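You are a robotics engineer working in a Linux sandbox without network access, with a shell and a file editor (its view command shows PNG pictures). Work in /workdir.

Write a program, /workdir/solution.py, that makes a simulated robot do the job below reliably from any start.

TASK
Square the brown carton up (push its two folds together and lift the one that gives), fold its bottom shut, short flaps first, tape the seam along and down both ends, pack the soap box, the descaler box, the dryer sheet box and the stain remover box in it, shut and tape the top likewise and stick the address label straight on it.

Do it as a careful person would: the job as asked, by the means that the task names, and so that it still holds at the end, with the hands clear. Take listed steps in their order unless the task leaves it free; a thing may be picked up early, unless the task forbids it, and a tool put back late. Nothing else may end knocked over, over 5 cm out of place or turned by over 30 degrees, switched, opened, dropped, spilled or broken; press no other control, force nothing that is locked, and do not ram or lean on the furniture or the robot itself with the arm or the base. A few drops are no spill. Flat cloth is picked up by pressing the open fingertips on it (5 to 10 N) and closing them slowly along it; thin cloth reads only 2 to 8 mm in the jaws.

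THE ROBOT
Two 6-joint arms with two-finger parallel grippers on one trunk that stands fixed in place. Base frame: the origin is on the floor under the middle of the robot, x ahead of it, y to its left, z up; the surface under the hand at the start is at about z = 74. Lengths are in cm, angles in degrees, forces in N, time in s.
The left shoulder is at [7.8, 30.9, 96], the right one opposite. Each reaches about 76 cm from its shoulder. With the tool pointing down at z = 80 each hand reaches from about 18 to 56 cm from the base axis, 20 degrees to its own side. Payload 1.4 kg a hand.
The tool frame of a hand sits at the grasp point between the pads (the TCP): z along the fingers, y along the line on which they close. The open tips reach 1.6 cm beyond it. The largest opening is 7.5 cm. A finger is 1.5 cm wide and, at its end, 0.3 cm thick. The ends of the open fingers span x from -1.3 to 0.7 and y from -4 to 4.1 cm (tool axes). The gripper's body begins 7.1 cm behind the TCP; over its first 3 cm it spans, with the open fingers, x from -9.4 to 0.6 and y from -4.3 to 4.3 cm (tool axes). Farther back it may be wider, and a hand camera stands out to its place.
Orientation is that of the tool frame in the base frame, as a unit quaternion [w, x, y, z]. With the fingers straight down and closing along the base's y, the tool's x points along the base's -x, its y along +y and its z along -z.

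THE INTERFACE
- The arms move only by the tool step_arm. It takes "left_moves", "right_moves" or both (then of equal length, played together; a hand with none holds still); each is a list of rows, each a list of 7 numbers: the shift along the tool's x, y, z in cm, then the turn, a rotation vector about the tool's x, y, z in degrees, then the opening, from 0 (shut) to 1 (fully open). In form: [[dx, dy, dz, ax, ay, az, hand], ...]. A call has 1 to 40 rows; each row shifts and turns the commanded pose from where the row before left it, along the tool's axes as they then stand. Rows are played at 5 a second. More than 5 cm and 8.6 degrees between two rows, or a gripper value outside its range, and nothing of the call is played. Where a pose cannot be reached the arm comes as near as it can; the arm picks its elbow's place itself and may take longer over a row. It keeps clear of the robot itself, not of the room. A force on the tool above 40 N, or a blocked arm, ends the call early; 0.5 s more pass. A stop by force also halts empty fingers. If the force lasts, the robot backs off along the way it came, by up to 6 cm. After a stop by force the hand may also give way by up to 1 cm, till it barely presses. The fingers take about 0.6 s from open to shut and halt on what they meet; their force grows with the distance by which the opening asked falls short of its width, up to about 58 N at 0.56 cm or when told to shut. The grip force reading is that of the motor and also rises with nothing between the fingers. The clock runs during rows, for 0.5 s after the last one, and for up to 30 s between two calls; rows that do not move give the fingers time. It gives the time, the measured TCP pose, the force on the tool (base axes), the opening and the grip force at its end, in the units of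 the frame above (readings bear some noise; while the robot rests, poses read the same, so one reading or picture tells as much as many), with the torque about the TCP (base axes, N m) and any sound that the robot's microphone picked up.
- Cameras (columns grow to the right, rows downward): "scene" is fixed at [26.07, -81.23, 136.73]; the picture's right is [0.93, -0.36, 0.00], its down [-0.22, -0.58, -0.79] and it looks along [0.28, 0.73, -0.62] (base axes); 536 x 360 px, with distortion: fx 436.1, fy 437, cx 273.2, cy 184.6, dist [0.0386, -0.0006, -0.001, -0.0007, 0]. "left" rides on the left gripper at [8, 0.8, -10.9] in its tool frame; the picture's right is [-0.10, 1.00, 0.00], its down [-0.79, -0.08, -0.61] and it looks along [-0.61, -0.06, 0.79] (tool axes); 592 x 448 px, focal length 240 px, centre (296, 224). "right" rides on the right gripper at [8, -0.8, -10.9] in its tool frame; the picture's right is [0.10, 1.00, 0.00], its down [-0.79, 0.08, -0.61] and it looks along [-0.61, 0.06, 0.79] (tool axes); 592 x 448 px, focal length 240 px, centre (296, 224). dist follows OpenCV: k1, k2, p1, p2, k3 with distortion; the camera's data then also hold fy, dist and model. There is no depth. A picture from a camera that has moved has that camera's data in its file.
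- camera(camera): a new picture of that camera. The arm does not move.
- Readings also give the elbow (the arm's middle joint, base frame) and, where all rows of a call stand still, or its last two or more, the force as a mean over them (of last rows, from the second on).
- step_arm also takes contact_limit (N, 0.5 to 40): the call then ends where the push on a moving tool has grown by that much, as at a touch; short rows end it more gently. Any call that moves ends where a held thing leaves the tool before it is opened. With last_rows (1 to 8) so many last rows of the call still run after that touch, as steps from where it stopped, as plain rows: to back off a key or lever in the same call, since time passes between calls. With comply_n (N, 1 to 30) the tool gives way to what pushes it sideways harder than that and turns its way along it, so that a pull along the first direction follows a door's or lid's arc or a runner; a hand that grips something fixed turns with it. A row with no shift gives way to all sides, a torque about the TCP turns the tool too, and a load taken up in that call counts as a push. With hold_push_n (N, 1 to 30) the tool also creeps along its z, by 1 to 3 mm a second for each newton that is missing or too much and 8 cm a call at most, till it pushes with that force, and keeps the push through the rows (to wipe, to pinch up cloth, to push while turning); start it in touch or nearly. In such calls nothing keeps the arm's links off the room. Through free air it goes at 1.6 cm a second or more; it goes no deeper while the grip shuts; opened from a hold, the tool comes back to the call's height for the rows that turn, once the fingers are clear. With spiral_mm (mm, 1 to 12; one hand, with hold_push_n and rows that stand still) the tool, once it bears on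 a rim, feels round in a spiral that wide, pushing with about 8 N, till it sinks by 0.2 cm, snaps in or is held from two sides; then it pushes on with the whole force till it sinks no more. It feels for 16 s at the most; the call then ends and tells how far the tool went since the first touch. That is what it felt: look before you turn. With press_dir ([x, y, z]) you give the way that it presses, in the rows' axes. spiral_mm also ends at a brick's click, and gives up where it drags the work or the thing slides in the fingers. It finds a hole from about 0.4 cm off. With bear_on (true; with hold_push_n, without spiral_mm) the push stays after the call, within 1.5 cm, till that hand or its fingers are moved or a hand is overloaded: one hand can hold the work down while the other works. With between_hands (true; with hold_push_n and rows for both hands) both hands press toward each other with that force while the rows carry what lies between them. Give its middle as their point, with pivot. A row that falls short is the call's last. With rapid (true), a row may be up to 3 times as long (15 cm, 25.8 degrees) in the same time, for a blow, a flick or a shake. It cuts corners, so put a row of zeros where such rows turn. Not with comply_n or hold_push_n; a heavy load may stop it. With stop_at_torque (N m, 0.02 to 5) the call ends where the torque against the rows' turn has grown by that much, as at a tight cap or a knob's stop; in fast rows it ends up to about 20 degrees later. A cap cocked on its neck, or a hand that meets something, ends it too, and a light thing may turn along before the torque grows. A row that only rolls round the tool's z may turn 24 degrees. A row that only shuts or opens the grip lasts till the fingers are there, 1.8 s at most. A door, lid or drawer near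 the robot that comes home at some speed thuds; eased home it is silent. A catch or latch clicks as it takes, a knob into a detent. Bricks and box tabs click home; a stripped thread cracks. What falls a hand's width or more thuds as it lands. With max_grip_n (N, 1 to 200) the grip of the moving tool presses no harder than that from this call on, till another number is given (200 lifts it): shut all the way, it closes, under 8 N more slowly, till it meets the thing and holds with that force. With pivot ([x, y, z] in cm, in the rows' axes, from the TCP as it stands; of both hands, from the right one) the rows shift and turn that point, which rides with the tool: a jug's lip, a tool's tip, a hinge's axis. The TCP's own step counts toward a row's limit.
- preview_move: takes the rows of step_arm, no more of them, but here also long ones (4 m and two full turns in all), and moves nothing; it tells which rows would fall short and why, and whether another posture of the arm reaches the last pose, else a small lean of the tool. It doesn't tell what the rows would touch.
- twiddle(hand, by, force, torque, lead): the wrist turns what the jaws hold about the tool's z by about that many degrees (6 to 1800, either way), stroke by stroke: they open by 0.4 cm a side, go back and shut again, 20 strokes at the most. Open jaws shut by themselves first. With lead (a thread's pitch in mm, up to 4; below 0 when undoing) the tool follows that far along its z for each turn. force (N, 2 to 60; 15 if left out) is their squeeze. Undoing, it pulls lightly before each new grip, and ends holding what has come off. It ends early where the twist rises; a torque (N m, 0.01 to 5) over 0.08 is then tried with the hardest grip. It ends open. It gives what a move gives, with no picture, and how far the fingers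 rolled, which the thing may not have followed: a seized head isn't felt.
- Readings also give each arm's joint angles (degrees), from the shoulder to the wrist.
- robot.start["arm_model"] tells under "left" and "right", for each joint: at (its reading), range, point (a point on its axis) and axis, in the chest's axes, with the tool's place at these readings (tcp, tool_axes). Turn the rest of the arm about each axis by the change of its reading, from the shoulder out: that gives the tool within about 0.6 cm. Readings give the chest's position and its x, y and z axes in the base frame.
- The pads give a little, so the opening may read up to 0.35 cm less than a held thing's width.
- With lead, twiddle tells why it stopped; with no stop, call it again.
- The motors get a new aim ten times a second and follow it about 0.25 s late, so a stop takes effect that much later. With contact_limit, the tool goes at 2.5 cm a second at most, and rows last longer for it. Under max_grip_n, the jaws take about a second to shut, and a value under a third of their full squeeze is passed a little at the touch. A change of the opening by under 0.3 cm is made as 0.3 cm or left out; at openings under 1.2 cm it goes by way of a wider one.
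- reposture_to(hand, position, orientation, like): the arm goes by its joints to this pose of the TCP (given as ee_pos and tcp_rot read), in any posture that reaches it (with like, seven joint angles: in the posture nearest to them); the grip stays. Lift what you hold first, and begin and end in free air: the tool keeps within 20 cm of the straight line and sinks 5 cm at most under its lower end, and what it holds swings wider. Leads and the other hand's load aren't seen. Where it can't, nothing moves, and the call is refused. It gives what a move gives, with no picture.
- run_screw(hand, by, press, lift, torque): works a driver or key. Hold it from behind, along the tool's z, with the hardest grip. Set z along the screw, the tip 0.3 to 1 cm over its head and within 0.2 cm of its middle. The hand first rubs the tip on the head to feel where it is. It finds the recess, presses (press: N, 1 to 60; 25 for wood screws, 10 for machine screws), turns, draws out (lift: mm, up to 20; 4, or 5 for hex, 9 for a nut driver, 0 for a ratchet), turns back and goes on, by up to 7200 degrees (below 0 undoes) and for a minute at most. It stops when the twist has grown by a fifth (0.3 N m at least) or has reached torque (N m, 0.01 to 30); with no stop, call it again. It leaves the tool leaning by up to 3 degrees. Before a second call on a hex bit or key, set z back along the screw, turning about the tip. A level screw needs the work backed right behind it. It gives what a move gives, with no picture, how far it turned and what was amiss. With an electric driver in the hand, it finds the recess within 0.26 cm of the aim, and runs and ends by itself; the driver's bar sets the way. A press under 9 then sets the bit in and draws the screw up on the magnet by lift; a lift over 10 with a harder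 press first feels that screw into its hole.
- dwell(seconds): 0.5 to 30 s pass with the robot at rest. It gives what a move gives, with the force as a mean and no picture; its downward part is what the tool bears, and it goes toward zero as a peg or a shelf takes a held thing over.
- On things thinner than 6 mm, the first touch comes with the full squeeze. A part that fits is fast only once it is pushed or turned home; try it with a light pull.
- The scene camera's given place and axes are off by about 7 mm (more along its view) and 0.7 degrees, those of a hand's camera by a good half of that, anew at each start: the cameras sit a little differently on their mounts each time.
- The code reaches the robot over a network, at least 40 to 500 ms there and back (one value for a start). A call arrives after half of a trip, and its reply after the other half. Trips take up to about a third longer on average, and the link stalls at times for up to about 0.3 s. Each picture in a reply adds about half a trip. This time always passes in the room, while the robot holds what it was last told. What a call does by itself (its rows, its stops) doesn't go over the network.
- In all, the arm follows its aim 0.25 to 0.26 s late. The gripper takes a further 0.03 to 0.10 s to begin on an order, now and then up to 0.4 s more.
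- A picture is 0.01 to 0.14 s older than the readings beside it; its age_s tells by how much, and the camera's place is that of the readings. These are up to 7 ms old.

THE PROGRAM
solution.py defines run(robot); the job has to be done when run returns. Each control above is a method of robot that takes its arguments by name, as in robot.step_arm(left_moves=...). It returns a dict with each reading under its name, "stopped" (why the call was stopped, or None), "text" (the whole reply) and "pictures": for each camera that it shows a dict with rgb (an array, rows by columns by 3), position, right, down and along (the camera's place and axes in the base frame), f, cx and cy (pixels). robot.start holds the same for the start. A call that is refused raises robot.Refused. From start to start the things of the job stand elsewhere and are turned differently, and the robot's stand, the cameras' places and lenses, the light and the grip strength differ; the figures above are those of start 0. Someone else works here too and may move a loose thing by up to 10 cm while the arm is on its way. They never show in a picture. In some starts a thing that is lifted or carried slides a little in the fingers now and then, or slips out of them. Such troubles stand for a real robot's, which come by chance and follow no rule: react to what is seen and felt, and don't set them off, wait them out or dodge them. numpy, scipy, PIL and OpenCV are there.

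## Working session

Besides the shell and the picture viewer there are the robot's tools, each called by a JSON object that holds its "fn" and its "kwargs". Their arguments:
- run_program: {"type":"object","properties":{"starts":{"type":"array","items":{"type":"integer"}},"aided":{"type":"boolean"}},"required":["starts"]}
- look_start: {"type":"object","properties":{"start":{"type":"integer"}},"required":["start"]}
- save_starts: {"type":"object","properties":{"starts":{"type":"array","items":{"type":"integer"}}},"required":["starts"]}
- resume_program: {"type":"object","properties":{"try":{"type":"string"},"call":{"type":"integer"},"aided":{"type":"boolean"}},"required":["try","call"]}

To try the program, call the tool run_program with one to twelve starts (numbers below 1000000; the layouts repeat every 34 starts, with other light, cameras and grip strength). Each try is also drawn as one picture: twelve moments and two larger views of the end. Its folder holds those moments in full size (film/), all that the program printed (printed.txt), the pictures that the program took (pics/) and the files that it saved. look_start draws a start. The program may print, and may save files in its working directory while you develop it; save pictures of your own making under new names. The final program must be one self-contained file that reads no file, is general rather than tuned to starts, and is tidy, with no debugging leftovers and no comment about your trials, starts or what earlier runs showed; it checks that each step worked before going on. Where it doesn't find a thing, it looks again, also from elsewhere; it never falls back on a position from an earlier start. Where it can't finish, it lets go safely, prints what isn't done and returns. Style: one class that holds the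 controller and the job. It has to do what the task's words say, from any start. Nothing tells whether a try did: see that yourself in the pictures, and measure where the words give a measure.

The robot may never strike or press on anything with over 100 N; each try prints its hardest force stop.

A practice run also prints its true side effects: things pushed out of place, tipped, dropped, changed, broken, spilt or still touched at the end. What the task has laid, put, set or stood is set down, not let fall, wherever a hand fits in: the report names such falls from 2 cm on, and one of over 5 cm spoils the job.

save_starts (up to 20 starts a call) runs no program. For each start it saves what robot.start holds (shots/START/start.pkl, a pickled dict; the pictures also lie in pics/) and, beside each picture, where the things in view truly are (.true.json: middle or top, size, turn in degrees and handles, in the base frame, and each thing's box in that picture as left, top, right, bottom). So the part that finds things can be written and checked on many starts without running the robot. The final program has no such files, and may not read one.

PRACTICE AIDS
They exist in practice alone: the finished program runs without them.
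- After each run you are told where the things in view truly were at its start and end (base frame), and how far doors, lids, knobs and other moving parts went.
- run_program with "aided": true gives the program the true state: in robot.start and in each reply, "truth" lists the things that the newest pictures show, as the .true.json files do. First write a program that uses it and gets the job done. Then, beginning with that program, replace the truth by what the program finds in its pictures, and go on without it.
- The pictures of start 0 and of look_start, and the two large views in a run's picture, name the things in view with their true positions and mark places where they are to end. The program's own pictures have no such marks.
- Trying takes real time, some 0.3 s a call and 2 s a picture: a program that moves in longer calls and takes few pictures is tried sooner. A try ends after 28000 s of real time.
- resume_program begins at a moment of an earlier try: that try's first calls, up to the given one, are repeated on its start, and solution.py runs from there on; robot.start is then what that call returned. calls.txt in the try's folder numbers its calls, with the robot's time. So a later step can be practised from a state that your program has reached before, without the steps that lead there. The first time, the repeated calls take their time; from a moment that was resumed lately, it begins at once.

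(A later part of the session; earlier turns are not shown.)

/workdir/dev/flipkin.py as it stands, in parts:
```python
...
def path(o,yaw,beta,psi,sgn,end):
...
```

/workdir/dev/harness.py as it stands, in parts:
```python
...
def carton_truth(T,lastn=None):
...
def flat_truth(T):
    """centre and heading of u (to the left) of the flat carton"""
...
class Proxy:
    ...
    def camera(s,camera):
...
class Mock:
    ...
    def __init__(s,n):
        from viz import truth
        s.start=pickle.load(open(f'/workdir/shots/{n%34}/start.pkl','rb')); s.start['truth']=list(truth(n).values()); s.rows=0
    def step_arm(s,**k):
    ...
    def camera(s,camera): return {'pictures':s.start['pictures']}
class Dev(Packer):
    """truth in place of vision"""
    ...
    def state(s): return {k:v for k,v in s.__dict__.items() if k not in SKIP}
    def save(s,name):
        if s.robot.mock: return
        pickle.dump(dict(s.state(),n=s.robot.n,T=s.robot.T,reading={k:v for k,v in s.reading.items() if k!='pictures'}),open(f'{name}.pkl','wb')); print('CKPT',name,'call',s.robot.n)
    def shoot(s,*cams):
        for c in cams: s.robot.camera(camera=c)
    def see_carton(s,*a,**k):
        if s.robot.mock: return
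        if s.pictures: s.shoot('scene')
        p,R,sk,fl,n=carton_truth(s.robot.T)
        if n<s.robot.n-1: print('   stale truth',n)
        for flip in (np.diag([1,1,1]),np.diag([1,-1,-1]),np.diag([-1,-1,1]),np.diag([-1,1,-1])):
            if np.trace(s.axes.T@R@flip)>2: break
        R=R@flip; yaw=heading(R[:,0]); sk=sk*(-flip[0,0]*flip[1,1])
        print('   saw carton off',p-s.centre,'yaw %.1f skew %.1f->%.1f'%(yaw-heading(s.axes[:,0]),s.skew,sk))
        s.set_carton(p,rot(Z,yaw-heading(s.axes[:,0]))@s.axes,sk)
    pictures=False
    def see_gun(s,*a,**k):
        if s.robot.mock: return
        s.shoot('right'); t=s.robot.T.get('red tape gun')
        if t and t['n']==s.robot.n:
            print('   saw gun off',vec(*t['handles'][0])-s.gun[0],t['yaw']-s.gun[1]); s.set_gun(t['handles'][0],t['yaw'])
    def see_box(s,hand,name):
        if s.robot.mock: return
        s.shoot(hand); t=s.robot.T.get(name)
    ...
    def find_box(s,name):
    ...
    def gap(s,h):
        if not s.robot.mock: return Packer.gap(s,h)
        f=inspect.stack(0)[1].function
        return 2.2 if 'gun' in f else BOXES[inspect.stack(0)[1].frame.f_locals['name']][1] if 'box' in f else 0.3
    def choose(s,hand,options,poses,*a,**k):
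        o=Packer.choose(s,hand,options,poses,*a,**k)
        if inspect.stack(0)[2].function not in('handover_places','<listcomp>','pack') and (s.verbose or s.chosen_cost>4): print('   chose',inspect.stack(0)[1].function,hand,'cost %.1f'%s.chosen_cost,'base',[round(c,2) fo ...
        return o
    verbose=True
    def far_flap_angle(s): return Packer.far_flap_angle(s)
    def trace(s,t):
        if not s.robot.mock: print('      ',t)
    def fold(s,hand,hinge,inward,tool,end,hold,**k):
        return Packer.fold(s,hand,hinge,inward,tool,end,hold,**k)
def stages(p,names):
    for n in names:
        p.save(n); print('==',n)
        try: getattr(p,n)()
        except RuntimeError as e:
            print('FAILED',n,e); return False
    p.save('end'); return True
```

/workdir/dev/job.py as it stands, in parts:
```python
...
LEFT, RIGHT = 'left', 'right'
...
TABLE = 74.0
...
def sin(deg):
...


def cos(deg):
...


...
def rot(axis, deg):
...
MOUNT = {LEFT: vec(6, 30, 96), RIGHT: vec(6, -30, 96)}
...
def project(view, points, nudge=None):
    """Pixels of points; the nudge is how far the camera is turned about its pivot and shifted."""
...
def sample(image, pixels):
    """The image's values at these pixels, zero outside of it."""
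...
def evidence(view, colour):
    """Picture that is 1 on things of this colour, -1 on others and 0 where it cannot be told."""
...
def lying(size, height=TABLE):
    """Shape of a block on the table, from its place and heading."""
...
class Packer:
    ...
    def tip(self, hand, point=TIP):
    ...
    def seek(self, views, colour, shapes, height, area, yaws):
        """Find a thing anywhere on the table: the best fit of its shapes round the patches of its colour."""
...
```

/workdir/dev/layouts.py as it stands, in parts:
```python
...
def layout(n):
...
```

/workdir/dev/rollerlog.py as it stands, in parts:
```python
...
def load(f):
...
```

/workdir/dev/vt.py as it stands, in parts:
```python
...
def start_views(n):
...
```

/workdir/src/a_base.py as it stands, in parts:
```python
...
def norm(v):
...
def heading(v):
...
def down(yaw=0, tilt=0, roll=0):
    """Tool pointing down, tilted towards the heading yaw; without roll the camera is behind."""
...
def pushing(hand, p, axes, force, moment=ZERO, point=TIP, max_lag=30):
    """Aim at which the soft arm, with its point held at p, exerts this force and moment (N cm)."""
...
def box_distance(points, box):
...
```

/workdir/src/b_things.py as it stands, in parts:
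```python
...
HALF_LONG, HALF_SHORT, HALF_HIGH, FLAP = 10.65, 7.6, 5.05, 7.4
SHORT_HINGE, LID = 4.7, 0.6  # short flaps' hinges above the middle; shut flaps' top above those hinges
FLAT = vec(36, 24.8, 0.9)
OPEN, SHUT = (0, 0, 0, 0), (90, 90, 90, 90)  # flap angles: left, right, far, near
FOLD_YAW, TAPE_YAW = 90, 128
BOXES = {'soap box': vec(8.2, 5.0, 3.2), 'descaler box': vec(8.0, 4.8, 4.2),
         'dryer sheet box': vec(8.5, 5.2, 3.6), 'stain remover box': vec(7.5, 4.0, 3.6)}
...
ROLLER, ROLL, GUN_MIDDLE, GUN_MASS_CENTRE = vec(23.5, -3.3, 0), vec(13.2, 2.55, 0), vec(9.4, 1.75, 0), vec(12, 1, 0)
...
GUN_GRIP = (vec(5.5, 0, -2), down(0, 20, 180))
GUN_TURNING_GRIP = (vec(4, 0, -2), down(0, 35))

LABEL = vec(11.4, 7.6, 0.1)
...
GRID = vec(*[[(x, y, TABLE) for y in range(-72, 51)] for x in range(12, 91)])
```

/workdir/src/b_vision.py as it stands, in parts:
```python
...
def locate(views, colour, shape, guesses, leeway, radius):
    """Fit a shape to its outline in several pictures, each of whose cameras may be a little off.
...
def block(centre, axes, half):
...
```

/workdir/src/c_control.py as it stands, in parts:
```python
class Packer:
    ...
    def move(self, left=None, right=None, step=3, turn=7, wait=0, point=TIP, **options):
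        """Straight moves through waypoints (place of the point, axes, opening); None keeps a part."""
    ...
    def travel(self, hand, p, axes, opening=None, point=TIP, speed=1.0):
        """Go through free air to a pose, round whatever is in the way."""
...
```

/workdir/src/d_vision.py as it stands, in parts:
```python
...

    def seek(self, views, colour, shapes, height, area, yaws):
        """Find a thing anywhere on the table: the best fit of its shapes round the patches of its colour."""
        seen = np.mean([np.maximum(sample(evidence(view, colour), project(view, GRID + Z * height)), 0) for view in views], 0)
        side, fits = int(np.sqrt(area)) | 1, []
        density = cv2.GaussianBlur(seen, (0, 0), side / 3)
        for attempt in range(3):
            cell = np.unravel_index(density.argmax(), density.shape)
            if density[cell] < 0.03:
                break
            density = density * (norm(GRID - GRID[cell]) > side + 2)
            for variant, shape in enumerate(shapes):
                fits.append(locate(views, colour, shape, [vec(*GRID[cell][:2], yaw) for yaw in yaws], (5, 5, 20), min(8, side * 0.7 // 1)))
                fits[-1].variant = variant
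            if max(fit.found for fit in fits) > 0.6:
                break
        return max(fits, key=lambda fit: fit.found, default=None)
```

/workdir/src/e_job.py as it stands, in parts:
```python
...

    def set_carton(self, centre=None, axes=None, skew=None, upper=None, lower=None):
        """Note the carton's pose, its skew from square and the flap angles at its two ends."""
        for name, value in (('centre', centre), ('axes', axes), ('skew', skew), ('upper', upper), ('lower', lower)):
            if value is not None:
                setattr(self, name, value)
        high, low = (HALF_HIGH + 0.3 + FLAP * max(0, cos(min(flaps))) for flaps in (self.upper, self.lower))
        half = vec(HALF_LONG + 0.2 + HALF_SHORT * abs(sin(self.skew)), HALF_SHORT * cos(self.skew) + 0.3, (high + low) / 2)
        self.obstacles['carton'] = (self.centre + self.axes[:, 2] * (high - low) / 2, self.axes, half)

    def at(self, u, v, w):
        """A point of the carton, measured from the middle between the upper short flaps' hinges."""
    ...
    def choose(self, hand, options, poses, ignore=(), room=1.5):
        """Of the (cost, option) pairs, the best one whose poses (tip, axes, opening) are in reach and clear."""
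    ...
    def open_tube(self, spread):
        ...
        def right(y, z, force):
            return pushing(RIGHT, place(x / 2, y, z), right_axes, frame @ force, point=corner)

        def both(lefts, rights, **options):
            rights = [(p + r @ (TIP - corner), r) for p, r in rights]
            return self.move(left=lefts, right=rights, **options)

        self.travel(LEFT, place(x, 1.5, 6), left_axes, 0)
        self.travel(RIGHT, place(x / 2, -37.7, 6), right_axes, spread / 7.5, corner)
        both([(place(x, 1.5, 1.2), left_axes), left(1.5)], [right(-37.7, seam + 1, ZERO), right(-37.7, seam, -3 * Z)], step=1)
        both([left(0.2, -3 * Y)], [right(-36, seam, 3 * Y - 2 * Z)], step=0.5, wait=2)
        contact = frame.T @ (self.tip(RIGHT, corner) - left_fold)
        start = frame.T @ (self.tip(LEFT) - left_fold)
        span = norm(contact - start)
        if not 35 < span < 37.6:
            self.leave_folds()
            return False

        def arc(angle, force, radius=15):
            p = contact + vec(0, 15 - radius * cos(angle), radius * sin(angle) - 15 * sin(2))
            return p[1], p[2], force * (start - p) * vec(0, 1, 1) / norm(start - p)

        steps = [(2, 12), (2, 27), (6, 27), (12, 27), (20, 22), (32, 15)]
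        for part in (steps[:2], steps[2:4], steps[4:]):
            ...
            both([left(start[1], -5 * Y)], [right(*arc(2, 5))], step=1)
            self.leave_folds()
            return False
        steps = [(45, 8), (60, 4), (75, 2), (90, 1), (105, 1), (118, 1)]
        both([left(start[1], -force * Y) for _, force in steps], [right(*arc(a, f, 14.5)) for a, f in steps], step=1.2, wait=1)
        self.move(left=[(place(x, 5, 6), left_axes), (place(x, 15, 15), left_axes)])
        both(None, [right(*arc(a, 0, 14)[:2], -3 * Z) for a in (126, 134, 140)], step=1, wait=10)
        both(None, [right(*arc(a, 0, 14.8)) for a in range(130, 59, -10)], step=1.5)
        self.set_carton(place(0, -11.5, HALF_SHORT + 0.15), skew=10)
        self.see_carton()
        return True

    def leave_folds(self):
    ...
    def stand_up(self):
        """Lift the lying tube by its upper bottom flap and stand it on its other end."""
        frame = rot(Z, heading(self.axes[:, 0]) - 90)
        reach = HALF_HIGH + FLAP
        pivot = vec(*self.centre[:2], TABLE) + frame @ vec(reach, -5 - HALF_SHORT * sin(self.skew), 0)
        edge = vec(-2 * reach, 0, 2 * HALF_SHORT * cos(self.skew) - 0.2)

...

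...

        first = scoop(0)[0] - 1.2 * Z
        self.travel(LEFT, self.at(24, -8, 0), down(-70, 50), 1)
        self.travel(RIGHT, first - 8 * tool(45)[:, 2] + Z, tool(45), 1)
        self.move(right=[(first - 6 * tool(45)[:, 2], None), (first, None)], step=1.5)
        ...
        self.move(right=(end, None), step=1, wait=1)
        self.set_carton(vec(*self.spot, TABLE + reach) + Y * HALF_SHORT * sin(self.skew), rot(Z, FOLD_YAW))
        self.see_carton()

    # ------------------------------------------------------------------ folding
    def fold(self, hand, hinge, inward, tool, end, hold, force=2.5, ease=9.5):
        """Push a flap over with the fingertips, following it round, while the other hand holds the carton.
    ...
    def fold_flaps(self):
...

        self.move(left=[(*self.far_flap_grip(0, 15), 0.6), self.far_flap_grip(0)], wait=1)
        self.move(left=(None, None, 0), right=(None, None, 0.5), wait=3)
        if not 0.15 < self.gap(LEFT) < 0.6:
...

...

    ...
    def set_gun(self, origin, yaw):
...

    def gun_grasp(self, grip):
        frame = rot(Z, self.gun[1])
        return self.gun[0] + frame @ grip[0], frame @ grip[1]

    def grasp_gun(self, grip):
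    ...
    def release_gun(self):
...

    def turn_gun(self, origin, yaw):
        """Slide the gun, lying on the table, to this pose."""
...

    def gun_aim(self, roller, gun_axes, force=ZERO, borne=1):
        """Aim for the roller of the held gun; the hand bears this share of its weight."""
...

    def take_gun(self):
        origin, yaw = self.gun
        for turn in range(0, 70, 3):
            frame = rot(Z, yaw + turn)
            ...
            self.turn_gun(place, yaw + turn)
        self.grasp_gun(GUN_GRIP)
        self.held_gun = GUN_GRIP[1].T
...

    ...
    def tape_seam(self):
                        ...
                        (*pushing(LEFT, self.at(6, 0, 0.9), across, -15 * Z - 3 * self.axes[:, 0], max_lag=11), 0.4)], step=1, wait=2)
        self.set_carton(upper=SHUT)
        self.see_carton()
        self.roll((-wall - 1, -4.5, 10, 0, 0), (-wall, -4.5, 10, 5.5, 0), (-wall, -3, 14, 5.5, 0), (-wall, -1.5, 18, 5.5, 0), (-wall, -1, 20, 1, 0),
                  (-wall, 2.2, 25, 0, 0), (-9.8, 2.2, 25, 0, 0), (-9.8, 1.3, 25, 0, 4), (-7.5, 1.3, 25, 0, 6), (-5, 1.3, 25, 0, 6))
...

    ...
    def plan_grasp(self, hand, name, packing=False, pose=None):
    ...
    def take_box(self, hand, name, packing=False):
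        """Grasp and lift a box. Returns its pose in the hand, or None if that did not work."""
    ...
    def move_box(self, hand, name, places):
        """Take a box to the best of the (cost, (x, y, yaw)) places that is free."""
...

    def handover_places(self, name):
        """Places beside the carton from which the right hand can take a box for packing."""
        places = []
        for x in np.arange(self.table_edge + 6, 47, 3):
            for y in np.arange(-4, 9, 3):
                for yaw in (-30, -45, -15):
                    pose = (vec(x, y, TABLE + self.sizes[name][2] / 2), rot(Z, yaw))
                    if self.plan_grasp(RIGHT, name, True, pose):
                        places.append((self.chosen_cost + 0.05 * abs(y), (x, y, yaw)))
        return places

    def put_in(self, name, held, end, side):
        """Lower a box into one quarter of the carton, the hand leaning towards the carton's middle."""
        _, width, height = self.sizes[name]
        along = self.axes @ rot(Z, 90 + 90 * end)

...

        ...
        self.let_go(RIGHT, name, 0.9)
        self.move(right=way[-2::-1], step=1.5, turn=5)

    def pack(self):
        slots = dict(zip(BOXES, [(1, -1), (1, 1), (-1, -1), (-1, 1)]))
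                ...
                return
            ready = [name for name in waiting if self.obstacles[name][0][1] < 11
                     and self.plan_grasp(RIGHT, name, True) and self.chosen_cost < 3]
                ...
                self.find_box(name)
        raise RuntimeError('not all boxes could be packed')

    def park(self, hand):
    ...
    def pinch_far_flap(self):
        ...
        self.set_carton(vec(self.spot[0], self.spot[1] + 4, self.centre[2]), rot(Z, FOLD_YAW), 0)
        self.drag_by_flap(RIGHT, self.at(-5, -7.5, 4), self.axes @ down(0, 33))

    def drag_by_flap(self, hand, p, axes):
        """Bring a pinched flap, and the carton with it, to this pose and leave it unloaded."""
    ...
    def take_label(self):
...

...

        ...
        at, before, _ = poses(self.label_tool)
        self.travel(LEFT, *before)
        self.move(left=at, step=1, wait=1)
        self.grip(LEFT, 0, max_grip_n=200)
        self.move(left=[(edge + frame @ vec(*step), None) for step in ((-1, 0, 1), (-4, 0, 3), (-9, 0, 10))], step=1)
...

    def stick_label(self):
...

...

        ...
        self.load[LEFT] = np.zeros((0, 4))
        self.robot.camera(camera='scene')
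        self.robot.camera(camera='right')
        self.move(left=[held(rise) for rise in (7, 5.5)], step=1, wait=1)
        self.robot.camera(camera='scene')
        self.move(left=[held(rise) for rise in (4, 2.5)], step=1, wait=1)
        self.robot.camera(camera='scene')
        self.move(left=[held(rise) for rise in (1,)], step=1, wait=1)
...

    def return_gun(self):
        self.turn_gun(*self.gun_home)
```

View /workdir/tmp/m.png

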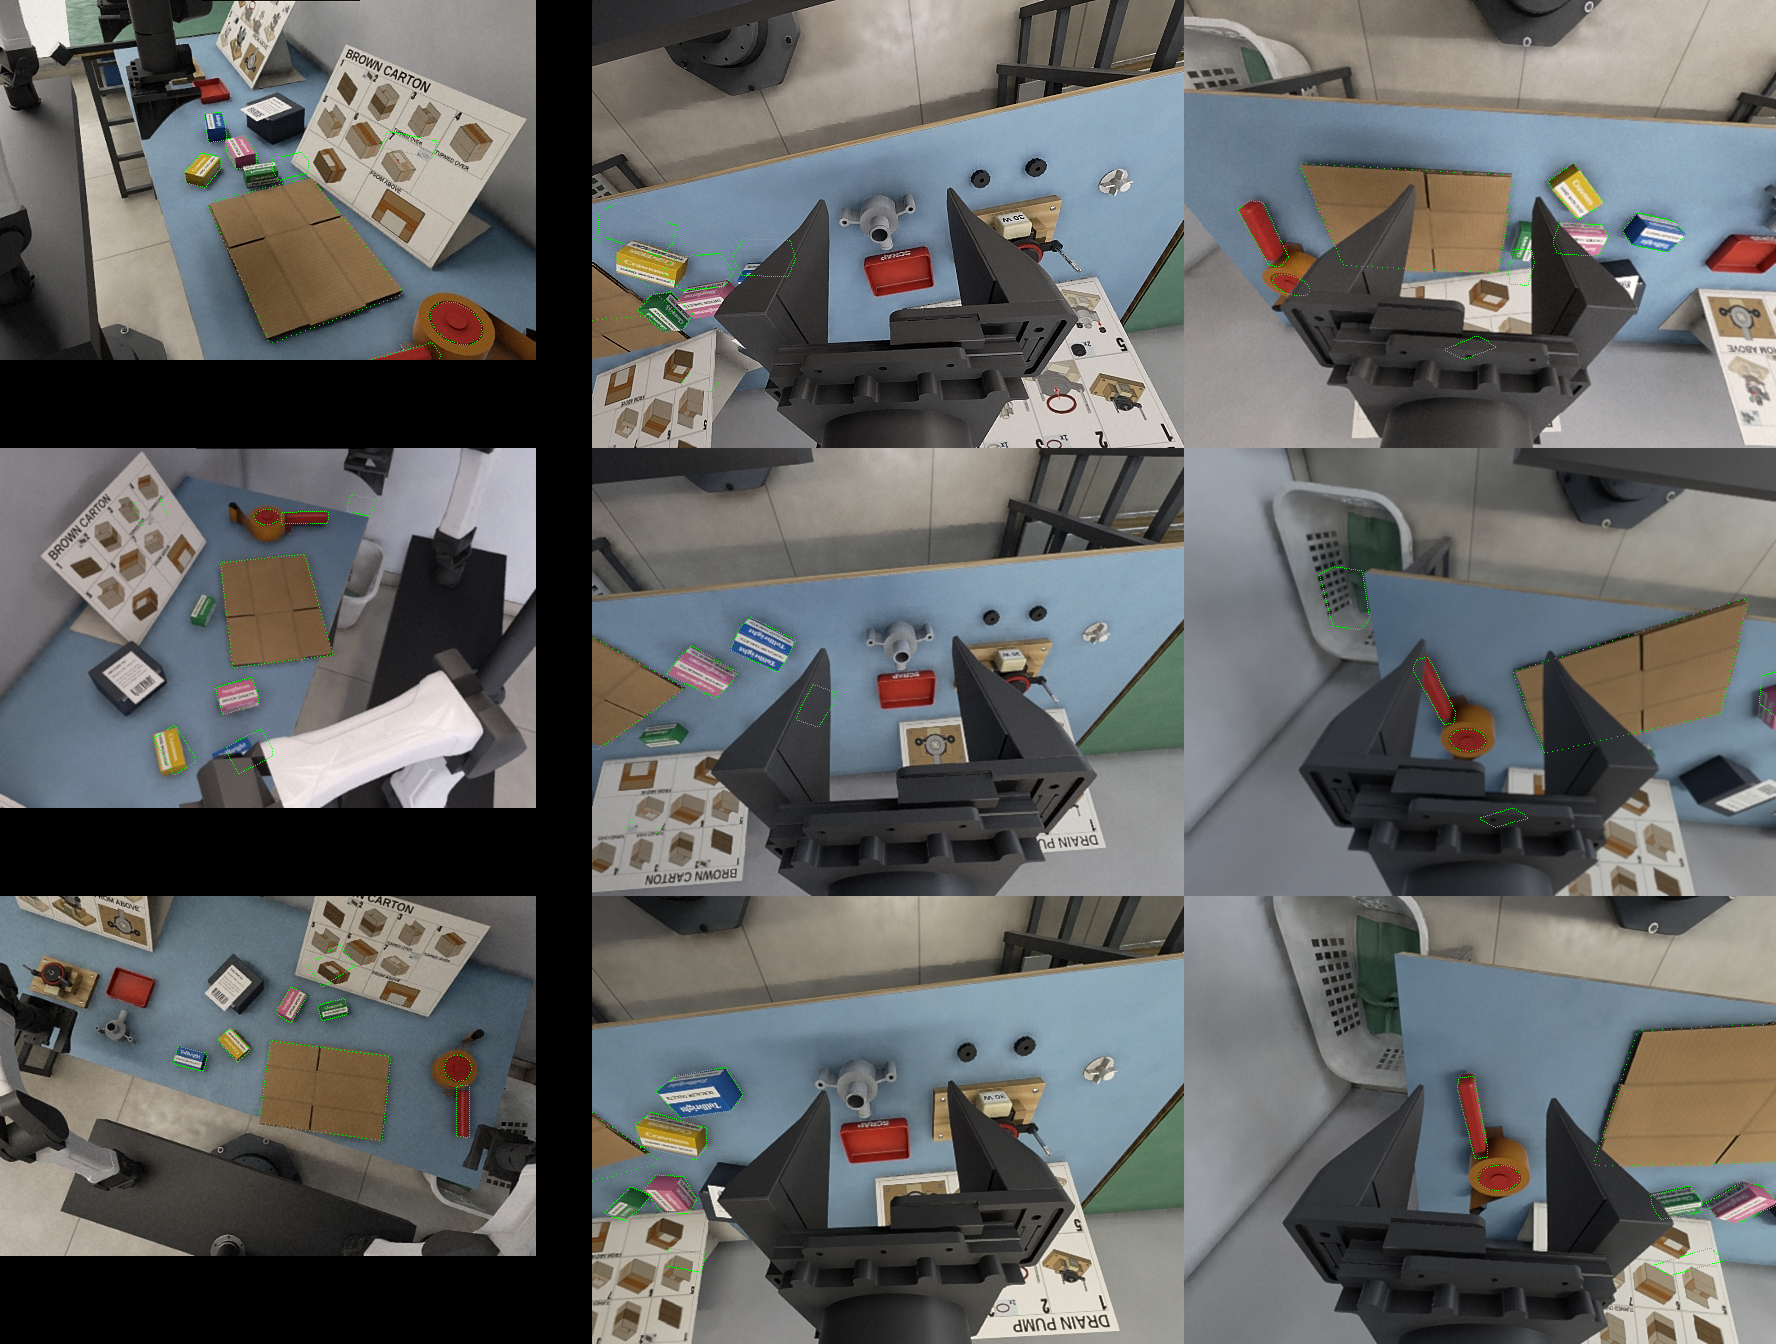

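```bash
cd /workdir; cat > tmp/g.py <<'E'
import sys; sys.path.insert(0,'/workdir/dev')
from vt import *
W={}
for n in range(34):
    p,V=start_views(n); o=layout(n)
    f=p.seek(V,'gun',[gun_shape],4,80,range(-20,70,10))
    c=p.seek(V,'carton',[lying(FLAT)],.5,800,range(50,131,10))
    es=[]
    for v in c.views[::2]:
        m=sample(evidence(v,'table'),project(v,GRID))[:30,20:90]
        k=np.array([m[i:i+3].sum(0)-m[i-3:i].sum(0) for i in range(3,27)]); ok=k.max(0)>4
        if ok.sum()>5: es.append(np.median(k.argmax(0)[ok])+14.5)
    h=[x for x in o['others'] if x[0]=='pump housing']
    print(n,'gun',f.values,'%.2f'%f.found,'carton err',c.values[:2]-o['carton'][0][:2],'edge',es,h[0][1][:2] if h else '')
    W[n]=dict(gun=f.values,edge=np.mean(es))
pickle.dump(W,open('/workdir/dev/world.pkl','wb'))
E
python tmp/g.py
```

```text
0 gun [ 54.  -55.8  -4.4] 0.76 carton err [0.4 0.3] edge [np.float64(30.5), np.float64(30.5)] [42.5 41. ]
1 gun [ 35.7 -66.9   8.3] 0.69 carton err [-0.3 -0.2] edge [np.float64(25.5), np.float64(24.5)] [37.5 36. ]
2 gun [ 48.8 -47.8   3.8] 0.70 carton err [0.8 0.8] edge [np.float64(30.5), np.float64(30.5)] 
3 gun [ 39.6 -44.5  12.6] 0.78 carton err [-0.5  0.3] edge [np.float64(24.5), np.float64(24.5)] 
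4 gun [41.2 35.9 51.5] 0.19 carton err [0.3 0.3] edge [np.float64(24.5), np.float64(25.5)] [37.5 46. ]
5 gun [52.  41.1 57.6] 0.21 carton err [-0.7  0.3] edge [np.float64(29.5), np.float64(29.5)] [42.5 41. ]
6 gun [ 41.4 -44.9  26.5] 0.74 carton err [-0.3 -0.1] edge [np.float64(24.5), np.float64(24.5)] [37.5 56. ]
7 gun [ 34.5 -54.2   9.9] 0.34 carton err [-0.8  0.8] edge [np.float64(19.5), np.float64(19.5)] [32.5 46. ]
8 gun [ 49.2 -51.8  20.9] 0.80 carton err [-0.   0.4] edge [np.float64(29.5), np.float64(29.5)] [42.5 51. ]
9 gun [ 55.5 -47.2  23.7] 0.87 carton err [0.5 0.2] edge [np.float64(35.5), np.float64(35.5)] [47.5 46. ]
10 gun [ 47.1 -65.1  69.1] 0.17 carton err [-0.3 -0.1] edge [np.float64(24.5), np.float64(24.5)] [37.5 36. ]
11 gun [ 54.5 -63.5   8.8] 0.65 carton err [-0.4 -0.5] edge [np.float64(29.5), np.float64(29.5)] [42.5 41. ]
12 gun [ 49.2 -65.8  12.2] 0.77 carton err [0.  0.2] edge [np.float64(35.5), np.float64(34.5)] [47.5 36. ]
13 gun [ 41.5 -49.7   5.1] 0.81 carton err [-0.9  0.9] edge [np.float64(29.5), np.float64(29.5)] [42.5 51. ]
14 gun [ 40.7 -57.2  10.2] 0.76 carton err [-0.1 -1.6] edge [np.float64(29.5), np.float64(29.5)] [42.5 46. ]
15 gun [ 37.2 -54.9   4.2] 0.81 carton err [ 0.1 -0.8] edge [np.float64(20.5), np.float64(20.5)] [32.5 41. ]
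16 gun [ 43.7 -50.1  23.1] 0.76 carton err [0.  0.5] edge [np.float64(25.5), np.float64(25.5)] 
17 gun [ 41.1 -55.7   8.4] 0.77 carton err [0.5 0. ] edge [np.float64(30.5), np.float64(30.5)] [42.5 46. ]
18 gun [ 49.3 -49.8  14.8] 0.82 carton err [-0.6  1.6] edge [np.float64(29.5), np.float64(29.5)] [42.5 51. ]
19 gun [ 50.2 -60.5  14.4] 0.84 carton err [-0.3  1.3] edge [np.float64(34.5), np.float64(34.5)] [47.5 41. ]
20 gun [ 45.8 -62.    6.2] 0.78 carton err [ 0.3 -0.5] edge [np.float64(25.5), np.float64(25.5)] [37.5 36. ]
21 gun [48.1 39.8 79.8] 0.28 carton err [ 0.  -0.2] edge [np.float64(25.5)] [37.5 41. ]
22 gun [ 51.1 -60.3   3.8] 0.78 carton err [ 0.6 -1. ] edge [np.float64(35.5), np.float64(35.5)] [47.5 41. ]
23 gun [ 43.4 -62.7  39.4] 0.22 carton err [-0.5  0.2] edge [np.float64(19.5), np.float64(35.5)] 
24 gun [ 39.6 -40.2  -2.8] 0.79 carton err [-0.3  0.3] edge [np.float64(24.5), np.float64(24.5)] 
25 gun [ 36.1 -63.2   8.4] 0.73 carton err [-0.5  0.2] edge [np.float64(24.5), np.float64(24.5)] 
26 gun [ 40.2 -59.5  12.1] 0.71 carton err [-0.2  0.4] edge [np.float64(24.5), np.float64(24.5)] [37.5 41. ]
27 gun [ 45.2 -62.6  -1.8] 0.75 carton err [ 0.1 -0.6] edge [np.float64(30.5), np.float64(29.5)] [42.5 36. ]
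28 gun [ 54.1 -49.6   5.7] 0.40 carton err [-1.2 -0.1] edge [np.float64(34.5), np.float64(33.5)] [47.5 46. ]
29 gun [ 56.7  40.1 -15.2] 0.26 carton err [ 0.1 -0.1] edge [np.float64(30.5), np.float64(30.5)] 
30 gun [ 53.4 -57.5  -3.4] 0.77 carton err [0.3 0.4] edge [np.float64(30.5), np.float64(30.5)] 
31 gun [45.1 42.6 -2.9] 0.28 carton err [ 0.1 -0.1] edge [np.float64(20.5)] [32.5 46. ]
32 gun [ 44.3 -55.6   9.6] 0.79 carton err [-0.4  0.1] edge [np.float64(30.5), np.float64(29.5)] [42.5 46. ]
33 gun [ 45.5 -54.4   3.8] 0.36 carton err [-0.3  0.5] edge [np.float64(19.5), np.float64(25.5)] [32.5 46. ]
```

```bash
cd /workdir
python - <<'E'
s=open('/workdir/src/d_vision.py').read()
s=s[:s.index("    def seek(self")]+'''    def go_and_look(self, hand, target, attempt=0, tilt=45, distance=22, height=101):
        """Bring a free hand to where its camera looks at the target; each attempt tries another side."""
        facing = heading(target - MOUNT[hand]) + (35 if hand == RIGHT else -15) * (1, 0.1, 1.7)[attempt % 3]
        options = [(0.05 * abs(turn) + 0.1 * abs(nearer),
                    (vec(*target[:2], height) - rot(Z, facing + turn) @ X * (distance - nearer), down(facing + turn, tilt - nearer)))
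                   for turn in range(-60, 61, 15) for nearer in (0, 6, -6, -12)]
        pose = self.choose(hand, options, lambda pose: [(*pose, 1)], room=3)
        if pose is not None and norm(self.tip(hand) - pose[0]) > 2:
            self.travel(hand, *pose, 1)

    def seek(self, views, colour, shapes, height, side, yaws):
        """Find a thing anywhere on the table: the best fit of its shapes round the patches of its colour."""
        def spread(view, colour, height, width):
            return cv2.GaussianBlur(np.maximum(sample(evidence(view, colour), project(view, GRID + Z * height)), 0), (0, 0), width)

        density = np.mean([spread(view, colour, height, side / 2.5) for view in views], 0) * self.on_table
        if colour == 'label':
            density = self.on_table * np.mean([np.sqrt(spread(view, colour, height, 2) * spread(view, 'feeder', height, 4)) for view in views], 0)
        fits = []
        for attempt in range(4):
            cell = np.unravel_index(density.argmax(), density.shape)
            if density[cell] < 0.02 or any(fit.found > 0.6 for fit in fits):
                break
            density = density * (norm(GRID - GRID[cell]) > side + 1)
            for variant, shape in enumerate(shapes):
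                fits.append(locate(views, colour, shape, [vec(*GRID[cell][:2], yaw) for yaw in yaws], (5, 5, 20), min(8, side)))
                fits[-1].variant = variant
        return max(fits, key=lambda fit: fit.found, default=None)

    def look_round(self, attempt=0):
        """Pictures of the whole table, from both hands and from the scene camera."""
        views = []
        for places in ({RIGHT: -45, LEFT: 3}, {LEFT: 28, RIGHT: -18}):
            for hand, y in places.items():
                y += (0, 7, -7)[attempt % 3]
                self.travel(hand, vec(29 + 4 * attempt, y, 102), down((y - MOUNT[hand][1]) / 4, 22), 1)
            views += self.look(LEFT, RIGHT, 'scene')
        return views

    def carton_shape(self, values):
        """Walls and flaps of the carton, from its place, heading, skew and the upper long flaps' angles."""
        x, y, yaw, skew, far, near = values
        axes = rot(Z, yaw - heading(self.axes[:, 0])) @ self.axes
        centre = vec(x, y, self.centre[2] if axes[2, 2] > 0.5 else TABLE + HALF_SHORT * cos(skew) + 0.2)
        across, plates = rot(Z, skew) @ Y, []
        walls = [(X * HALF_LONG, across, HALF_SHORT, SHORT_HINGE), (-X * HALF_LONG, -across, HALF_SHORT, SHORT_HINGE),
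                 (-across * HALF_SHORT, X, HALF_LONG, HALF_HIGH), (across * HALF_SHORT, -X, HALF_LONG, HALF_HIGH)]
        for (middle, along, half, hinge), upper, lower in zip(walls, (*self.upper[:2], far, near), self.lower):
            inward = np.cross(Z, along)
            plates.append(block(middle, np.column_stack([along, inward, Z]), vec(half + 0.1, 0.18, hinge + 0.1)))
            for end, angle in ((1, upper), (-1, lower)):
                ray = inward * sin(angle) + end * Z * cos(angle)
                plates.append(block(middle + end * Z * hinge + ray * FLAP / 2, np.column_stack([along, np.cross(ray, along), ray]),
                                    vec(half - 0.25, 0.18, FLAP / 2)))
        return [centre + plate @ axes.T for plate in plates]

    def fit_carton(self, views, radius, skews):
        yaw = heading(self.axes[:, 0])
        guesses = [vec(*self.centre[:2], yaw + turn, self.skew + skew, *self.upper[2:])
                   for turn in ((0, -12, 12, -24, 24) if radius > 5 else (0,)) for skew in skews]
        slack = 12 if 10 < self.upper[2] < 80 else 3
        return locate(views, 'carton', self.carton_shape, guesses, (4, 4, 10, 2 if max(self.upper + self.lower) == 90 else 10, slack, slack), radius)

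    def see_carton(self, hands=(LEFT, RIGHT), skews=(0,)):
        for attempt in range(3):
            for hand in hands:
                self.go_and_look(hand, self.centre, attempt)
            views = self.look('scene', *hands)
            for radius in (4, 12):
                fit = self.fit_carton(views, radius, skews)
                if fit.found > 0.55:
                    x, y, yaw, skew = fit.values[:4]
                    height = self.centre[2] if self.axes[2, 2] > 0.5 else TABLE + HALF_SHORT * cos(skew) + 0.2
                    self.set_carton(vec(x, y, height), rot(Z, yaw - heading(self.axes[:, 0])) @ self.axes, skew)
                    return fit
        raise RuntimeError('the carton is not standing as it should')
'''
open('/workdir/src/d_vision.py','w').write(s)

s=open('/workdir/src/e_job.py').read()
# ---- gun
a=s.index("    def turn_gun(self, origin, yaw):"); b=s.index("    def gun_aim(")
s=s[:a]+'''    def slide_gun(self, origin, yaw):
        """Slide the gun, lying on the table, to this pose."""
        def poses(grip):
            return [(*self.gun_grasp(grip, pose), 1) for pose in (self.gun, (origin, yaw))]

        grip = self.choose(RIGHT, [(0.3 * (4 - x) + 0.08 * abs(tilt - 35), (vec(x, 0, -2 + 0.02 * (tilt - 35)), down(0, tilt)))
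                                   for x in (4, 2, 0, -2) for tilt in (35, 25, 45, 55)], poses, ignore=('gun', 'table', 'arm'))
        if grip is None:
            raise RuntimeError('the tape gun is out of reach')
        self.grasp_gun(grip)
        start_yaw = self.gun[1]
        start, end = (o + rot(Z, a) @ ROLL for o, a in (self.gun, (origin, yaw)))
        way = []
        for t in (0, 1 / 3, 2 / 3, 1):
            a = start_yaw + (yaw - start_yaw) * t
            self.set_gun(start + (end - start) * t - rot(Z, a) @ ROLL, a)
            p, axes = self.gun_grasp(grip)
            way.append(pushing(RIGHT, p + 0.2 * Z, axes, 3 * Z, rot(Z, a) @ Y * -2.5 * (GUN_MASS_CENTRE[0] - grip[0][0])))
        self.move(right=way + [self.gun_grasp(grip)], step=1, turn=4, wait=1)
        self.release_gun()

    def gun_rest(self):
        """The nearest pose in which the gun can be taken from the head's side, as it is held for taping."""
        origin, yaw = self.gun
        roll, options = origin + rot(Z, yaw) @ ROLL, []
        for shift in (vec(x, y, 0) for x in (0, -3, -6, -9, -12) for y in (0, -3, 3, 6, 9)):
            if roll[0] + shift[0] > self.table_edge + 9 and box_distance(roll + shift, self.obstacles['carton']) > 8.5:
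                options += [(0.15 * norm(shift) + 0.04 * turn + 2 * bool(turn or shift.any()),
                             (roll + shift - rot(Z, yaw + turn) @ ROLL, yaw + turn)) for turn in range(0, 61, 6)]

        def poses(pose):
            p, axes = self.gun_grasp(GUN_GRIP, pose)
            return [(p, axes, 1), (p + 12 * Z, axes, 1)]

        return self.choose(RIGHT, options, poses, ignore=('gun', 'table', 'arm')) or self.gun

'''+s[b:]
s=s.replace('''    def gun_grasp(self, grip):
        frame = rot(Z, self.gun[1])
        return self.gun[0] + frame @ grip[0], frame @ grip[1]
''','''    def gun_grasp(self, grip, pose=None):
        origin, yaw = pose or self.gun
        return origin + rot(Z, yaw) @ grip[0], rot(Z, yaw) @ grip[1]
''')
a=s.index("        origin, yaw = self.gun\n        for turn in range(0, 70, 3):"); b=s.index("        self.grasp_gun(GUN_GRIP)")
s=s[:a]+'''        origin, yaw = self.gun_rest()
        if yaw != self.gun[1] or norm(origin - self.gun[0]) > 1:
            self.slide_gun(origin, yaw)
'''+s[b:]
s=s.replace('''    def return_gun(self):
        self.turn_gun(*self.gun_home)
''','''    def return_gun(self):
        origin, yaw = self.gun_home
        if abs(yaw - self.gun[1]) > 8 or norm(origin - self.gun[0]) > 2:
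            self.slide_gun(origin, yaw)
''')
s=s.replace("        self.robot.camera(camera='scene')\n","").replace("        self.robot.camera(camera='right')\n","")
s=s.replace('''        self.move(left=[held(rise) for rise in (7, 5.5)], step=1, wait=1)
        self.move(left=[held(rise) for rise in (4, 2.5)], step=1, wait=1)
        self.move(left=[held(rise) for rise in (1,)], step=1, wait=1)
''','''        self.move(left=[held(rise) for rise in (7, 5.5, 4, 2.5, 1.5)], step=0.8, wait=1)
''')
# ---- clearing
s=s.replace('''    def handover_places(self, name):''','''    def outline_of(self, name, pose=None):
        """Points round a box's foot."""
        centre, axes = pose or self.obstacles[name][:2]
        return centre + (FOOT * self.sizes[name] / 2) @ axes.T

    def needed_space(self):
        """Blocks of the space in which the carton is squared up, moved and turned."""
        yaw, u = heading(self.axes[:, 0]), self.axes[:, 0]
        start, goal = vec(*self.centre[:2], TABLE) + 7.5 * u, vec(*self.spot, TABLE)
        space = [(start + 13 * u, rot(Z, yaw), vec(4.5, 5, 9))] + [(goal, rot(Z, a), vec(12.5, 10, 9)) for a in (FOLD_YAW, TAPE_YAW)]
        for t in np.linspace(0, 1, 5):
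            middle, frame = start + (goal + X - start) * t, rot(Z, yaw + (FOLD_YAW - yaw) * t)
            space += [(middle, frame, vec(11.5, 13.4, 9)), (middle + 13 * frame[:, 0], frame, vec(4.5, 4.5, 9))]
        return space

    def free_places(self, name, xs, ys, yaws, keep_off=()):
        """(cost, place) for the places on the bare table that leave room round the box."""
        places, others = [], [box for other, box in self.obstacles.items() if other != name]
        for place in ((x, y, yaw) for x in xs for y in ys for yaw in yaws if x > self.table_edge + 5):
            foot = self.outline_of(name, (vec(*place[:2], TABLE + 0.5), rot(Z, place[2])))
            room = min(box_distance(foot, box).min() for box in others)
            if room > 1.5 and foot[:, 0].min() > self.table_edge + 1 and all(box_distance(foot, box).min() > 1 for box in keep_off):
                places.append((0.6 * max(0, 4 - room)**2 + 0.3 * max(0, self.table_edge + 9 - place[0]), place))
        return places

    def grasp_cost(self, hand, name, packing=False, pose=None):
        self.plan_grasp(hand, name, packing, pose)
        return self.chosen_cost

    def clear_space(self):
        """Set aside the boxes that are in the way, or that the standing carton would put out of reach."""
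        space, flat = self.needed_space(), self.obstacles['carton']
        standing = (vec(*self.spot, TABLE + 9), np.eye(3), vec(8, 11, 9))
        for attempt in range(16):
            self.obstacles['carton'] = standing
            waiting = [name for name in BOXES if min(box_distance(self.outline_of(name), box).min() for box in space) < 0
                       or (self.obstacles[name][0][1] < 0 and min(self.grasp_cost(hand, name) for hand in OTHER) > 6)]
            self.obstacles['carton'] = flat
            if not waiting:
                return
            cost, hand, name = min((self.grasp_cost(hand, name) + 4 * (hand == RIGHT), hand, name) for hand in OTHER for name in waiting)
            here = self.obstacles[name][0]
            places = self.free_places(name, range(26, 58, 3), range(-2, 40, 3), range(-60, 61, 30), space)
            self.fetch(hand, name, lambda: self.move_box(hand, name, [(cost + 0.03 * norm(place[:2] - here[:2]), place) for cost, place in places]))
        raise RuntimeError('the boxes could not be set aside')

    def fetch(self, hand, name, action):
        """Do something with a box; if it has left the fingers on the way, find it again."""
        self.park(OTHER[hand])
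        try:
            action()
        except RuntimeError:
            if len(self.load[hand]) == 0 or self.gap(hand) > 3:
                raise
            self.load[hand] = np.zeros((0, 4))
            self.grip(hand, 1)
            self.find_box(name)

    def handover_places(self, name):''')
a=s.index('''        places = []
        for x in np.arange(self.table_edge + 6, 47, 3):'''); b=s.index("    def put_in(")
s=s[:a]+'''        places = []
        for cost, place in self.free_places(name, range(26, 53, 3), range(-6, 10, 3), (-30, -45, -15, 0, 15)):
            pose = (vec(*place[:2], TABLE + self.sizes[name][2] / 2), rot(Z, place[2]))
            if self.grasp_cost(RIGHT, name, True, pose) < 2.5:
                places.append((cost + self.chosen_cost + 0.05 * abs(place[1]), place))
        return places

'''+s[b:]
a=s.index("            ready = [name for name in waiting if self.obstacles[name][0][1] < 11"); b=s.index("        raise RuntimeError('not all boxes could be packed')")
s=s[:a]+'''            ready = [name for name in waiting if self.obstacles[name][0][1] < 12 and self.grasp_cost(RIGHT, name, True) < 4]
            if ready:
                self.fetch(RIGHT, ready[0], lambda: self.put_in(ready[0], *slots[ready[0]]))
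                continue
            cost, hand, name = min((self.grasp_cost(hand, name) + 4 * (hand == RIGHT) + 0.5 * waiting.index(name), hand, name)
                                   for hand in OTHER for name in waiting)
            self.fetch(hand, name, lambda: self.move_box(hand, name, self.handover_places(name)))
'''+s[b:]
s=s.replace('''    def put_in(self, name, held, end, side):
        """Lower a box into one quarter of the carton, the hand leaning towards the carton's middle."""
''','''    def put_in(self, name, end, side):
        """Lower a box into one quarter of the carton, the hand leaning towards the carton's middle."""
        held = self.take_box(RIGHT, name, packing=True)
        if held is None:
            return
''')
s=s.replace('''        self.move(right=way[-2::-1], step=1.5, turn=5)
''','''        self.move(right=way[-2::-1], step=1.5, turn=5)
        self.see_carton()
''')
s=s.replace("self.move(left=(None, None, 0), right=(None, None, 0.5), wait=3)","self.move(left=(None, None, 0), right=(None, None, 0.5), wait=3, max_grip_n=200)")
s=s.replace('''        self.set_carton(upper=SHUT)
        self.see_carton()
''','''        self.set_carton(upper=SHUT)
        self.see_seam()
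''')
s=s.replace('''        self.set_carton(vec(*self.spot, TABLE + reach) + Y * HALF_SHORT * sin(self.skew), rot(Z, FOLD_YAW))
        self.see_carton()
''','''        self.set_carton(vec(*self.spot, TABLE + reach) + Y * HALF_SHORT * sin(self.skew), rot(Z, FOLD_YAW))
        self.see_carton([LEFT])
''')
s=s.replace('''        self.drag_by_flap(RIGHT, self.at(-5, -7.5, 4), self.axes @ down(0, 33))
''','''        self.drag_by_flap(RIGHT, self.at(-5, -7.5, 4), self.axes @ down(0, 33))
        self.see_carton([LEFT])
''')
s=s.replace('''        self.set_carton(place(0, -11.5, HALF_SHORT + 0.15), skew=10)
        self.see_carton()
''','''        self.set_carton(place(0, -11.5, HALF_SHORT + 0.15), skew=10)
        self.move(right=(self.tip(RIGHT) + frame @ vec(0, -4, 5), None))
        self.see_carton(skews=(0, -12, 12, 24))
''')
s=s.replace('''        self.travel(RIGHT, place(x / 2, -37.7, 6), right_axes, spread / 7.5, corner)
''','''        self.travel(RIGHT, place(x / 2, -37.7, 6), right_axes, spread / 7.5, corner)
        planned = self.centre
        self.see_folds()
        if norm(self.centre - planned) > 2.5:
            return False
        frame = rot(Z, heading(self.axes[:, 0]) - 90)
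        left_fold = vec(*self.centre[:2], TABLE) + 18 * frame[:, 1]
''')
s=s.replace('''    def set_carton(self,''','''    def set_flat_carton(self, place, yaw):
        self.centre, self.axes = vec(*place[:2], TABLE + FLAT[2] / 2), rot(Z, yaw) @ rot(X, -90)
        self.upper = self.lower = OPEN
        self.obstacles['carton'] = (self.centre, rot(Z, yaw), FLAT / 2)

    def choose_spot(self):
        """Where the carton is worked on: in reach of both hands, on the table and clear of the gun."""
        roll = self.gun[0] + rot(Z, self.gun[1]) @ ROLL
        self.spot = (np.clip(self.table_edge + 12, 41, 45), np.clip(roll[1] + 19.5, -21, -16))

    def set_carton(self,''')
s=s.replace("        self.travel(LEFT, *before)\n        self.move(left=at, step=1, wait=1)","        self.travel(LEFT, *before)\n        self.see_label()\n        self.move(left=at, step=1, wait=1)")
s=s.replace("self.travel(LEFT, self.at(24, -8, 0), down(-70, 50), 1)\n        ","")
open('/workdir/src/e_job.py','w').write(s)
s=open('/workdir/src/b_things.py').read()
s=s.replace("GUN_TURNING_GRIP = (vec(4, 0, -2), down(0, 35))\n","")
s+="FOOT = vec(*[(x, y, 0) for x in (-1, -0.5, 0, 0.5, 1) for y in (-1, 0, 1)])\n"
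open('/workdir/src/b_things.py','w').write(s)

s=open('/workdir/dev/harness.py').read()
a=s.index("    def see_carton(s,*a,**k):"); b=s.index("    pictures=False")
s=s[:a]+'''    def true_carton(s):
        p,R,sk,fl,n=carton_truth(s.robot.T)
        if n<s.robot.n-3: print('   stale truth',n)
        for flip in (np.diag([1,1,1]),np.diag([1,-1,-1]),np.diag([-1,-1,1]),np.diag([-1,1,-1])):
            if np.trace(s.axes.T@R@flip)>2: break
        R=R@flip
        return p,heading(R[:,0]),sk*(-flip[0,0]*flip[1,1])
    def see_carton(s,hands=(LEFT,RIGHT),skews=(0,)):
        for h in hands: s.go_and_look(h,s.centre)
        if s.robot.mock: return
        views=s.look('scene',*hands); p,yaw,sk=s.true_carton(); f=s.fit_carton(views,4,skews)
        print('   saw carton off',p-s.centre,'yaw %.1f skew %.1f->%.1f'%(yaw-heading(s.axes[:,0]),s.skew,sk),'FIT err',f.values[:4]-vec(*p[:2],yaw,sk),f.values[4:],'q%.2f'%f.found,f.doubt[:4])
        s.set_carton(p,rot(Z,yaw-heading(s.axes[:,0]))@s.axes,sk)
    def see_seam(s): 
        if not s.robot.mock:
            s.shoot('left','scene'); p,yaw,sk=s.true_carton(); print('   seam off',s.axes.T@(p-s.centre),'yaw %.1f'%(yaw-heading(s.axes[:,0])))
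            s.set_carton(p,rot(Z,yaw-heading(s.axes[:,0]))@s.axes,sk)
    def see_folds(s):
        if not s.robot.mock: s.shoot('left','right'); s.set_flat_carton(*flat_truth(s.robot.T))
    def find_flat_carton(s):
        s.look_round(); s.set_flat_carton(*flat_truth(s.robot.T))
    def see_label(s): s.shoot('left')
    def look(s,*c):
        return [] if s.robot.mock else Packer.look(s,*c)
'''+s[b:]
s=s.replace('''        T=s.robot.T
        for n in BOXES: s.set_box''','''        T=s.robot.T; s.look_round(); s.set_flat_carton(*flat_truth(T))
        if s.robot.mock:
            w=pickle.load(open('/workdir/dev/world.pkl','rb'))[s.robot.r.layout]; s.table_edge=5*round(w['edge']/5); g=w['gun']
            if s.robot.r.layout in (23,33): s.table_edge=20
            hy=T['pump housing']['centre'][1] if 'pump housing' in T else {2:56,3:56,16:56,23:36,24:56,25:41,29:46,30:41}[s.robot.r.layout]
            if g[1]>0 or g[2]>35: g=vec(s.table_edge+16,hy-101,10)
            s.set_gun(g,g[2])
        else:
            t=T['red tape gun']; s.set_gun(t['handles'][0],t['yaw']); b=T['carton leaflet']['centre'] if 'carton leaflet' in T else vec(*T['pump housing']['centre'])+vec(41.3,-65,0); s.table_edge=b[0]-53.8; hy=b[1]+65
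        s.obstacles['board']=(vec(s.table_edge+53.8,hy-65,87),np.eye(3),vec(9.6,21,13)); s.obstacles['others']=(vec(s.table_edge+20,hy+9,TABLE),np.eye(3),vec(13,15,7))
        s.gun_home=s.gun; s.choose_spot(); print('   edge',s.table_edge,'spot',vec(*s.spot),'gun',s.gun[0],'%.0f'%s.gun[1],'flat',s.centre,'%.0f'%heading(s.axes[:,0]))
        for n in BOXES: s.set_box''')
s=s.replace("s.rows=0","s.rows=0; s.layout=n%34")
s=s.replace("not in('handover_places','<listcomp>','pack')","not in('grasp_cost','<listcomp>','pack')")
s=s.replace("    verbose=True","    verbose=False")
s=s.replace("        if s.robot.mock: return\n        pickle.dump(dict(s.state()","        if s.robot.mock: return\n        pickle.dump(dict(s.state()")
s=s.replace("        p.save(n); print('==',n)","        p.save(n if not os.path.exists(n+'.pkl') else n+'2')\n        if not p.robot.mock: print('==',n)")
s+='''ALL=['survey','clear_space','square_up','bring_to_work_spot','stand_up','fold_flaps','turn_for_taping','tape_seam','turn_over','pack','pinch_far_flap','fold_flaps','turn_for_taping','tape_seam','see_carton','take_label','stick_label','return_gun']
'''
s=s.replace('''    def fold(s,hand,hinge,inward,tool,end,hold,**k):
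        return Packer.fold(s,hand,hinge,inward,tool,end,hold,**k)
''','''    def move_box(s,hand,name,places):
        a=s.obstacles[name][0]; r=Packer.move_box(s,hand,name,places); print('   moved',name[:4],hand[0],a[:2],'->',s.obstacles[name][0][:2],len(places),'c%.1f'%s.chosen_cost); return r
''')
open('/workdir/dev/harness.py','w').write(s)
E
python dev/build.py
cat > solution.py <<'E'
import sys; sys.path.insert(0,'/workdir/dev')
from harness import *
def run(robot):
    p=Dev(robot)
    stages(p,ALL)
E
time python dev/mock.py 3 0 2>&1 | cut -c1-220
```

```text
START 3
   edge 25 spot [ 41.  -19.7] gun [ 39.6 -44.5  76.9] 13 flat [42.4 -9.  74.5] 90
FAILED square_up the folds did not give
calls 58 rows 475 cpu 7
START 0
   edge 30 spot [ 42. -21.] gun [ 54.  -55.8  76.9] -4 flat [ 52.2 -27.4  74.5] 90
   moved stai l [53.4 -5.3] -> [41. 25.] 97 c1.0
FAILED square_up the right arm has no clear way to [ 52. -47.  80.]
calls 14 rows 117 cpu 4
real	0m11.325s
user	0m16.882s
sys	0m0.516s
```

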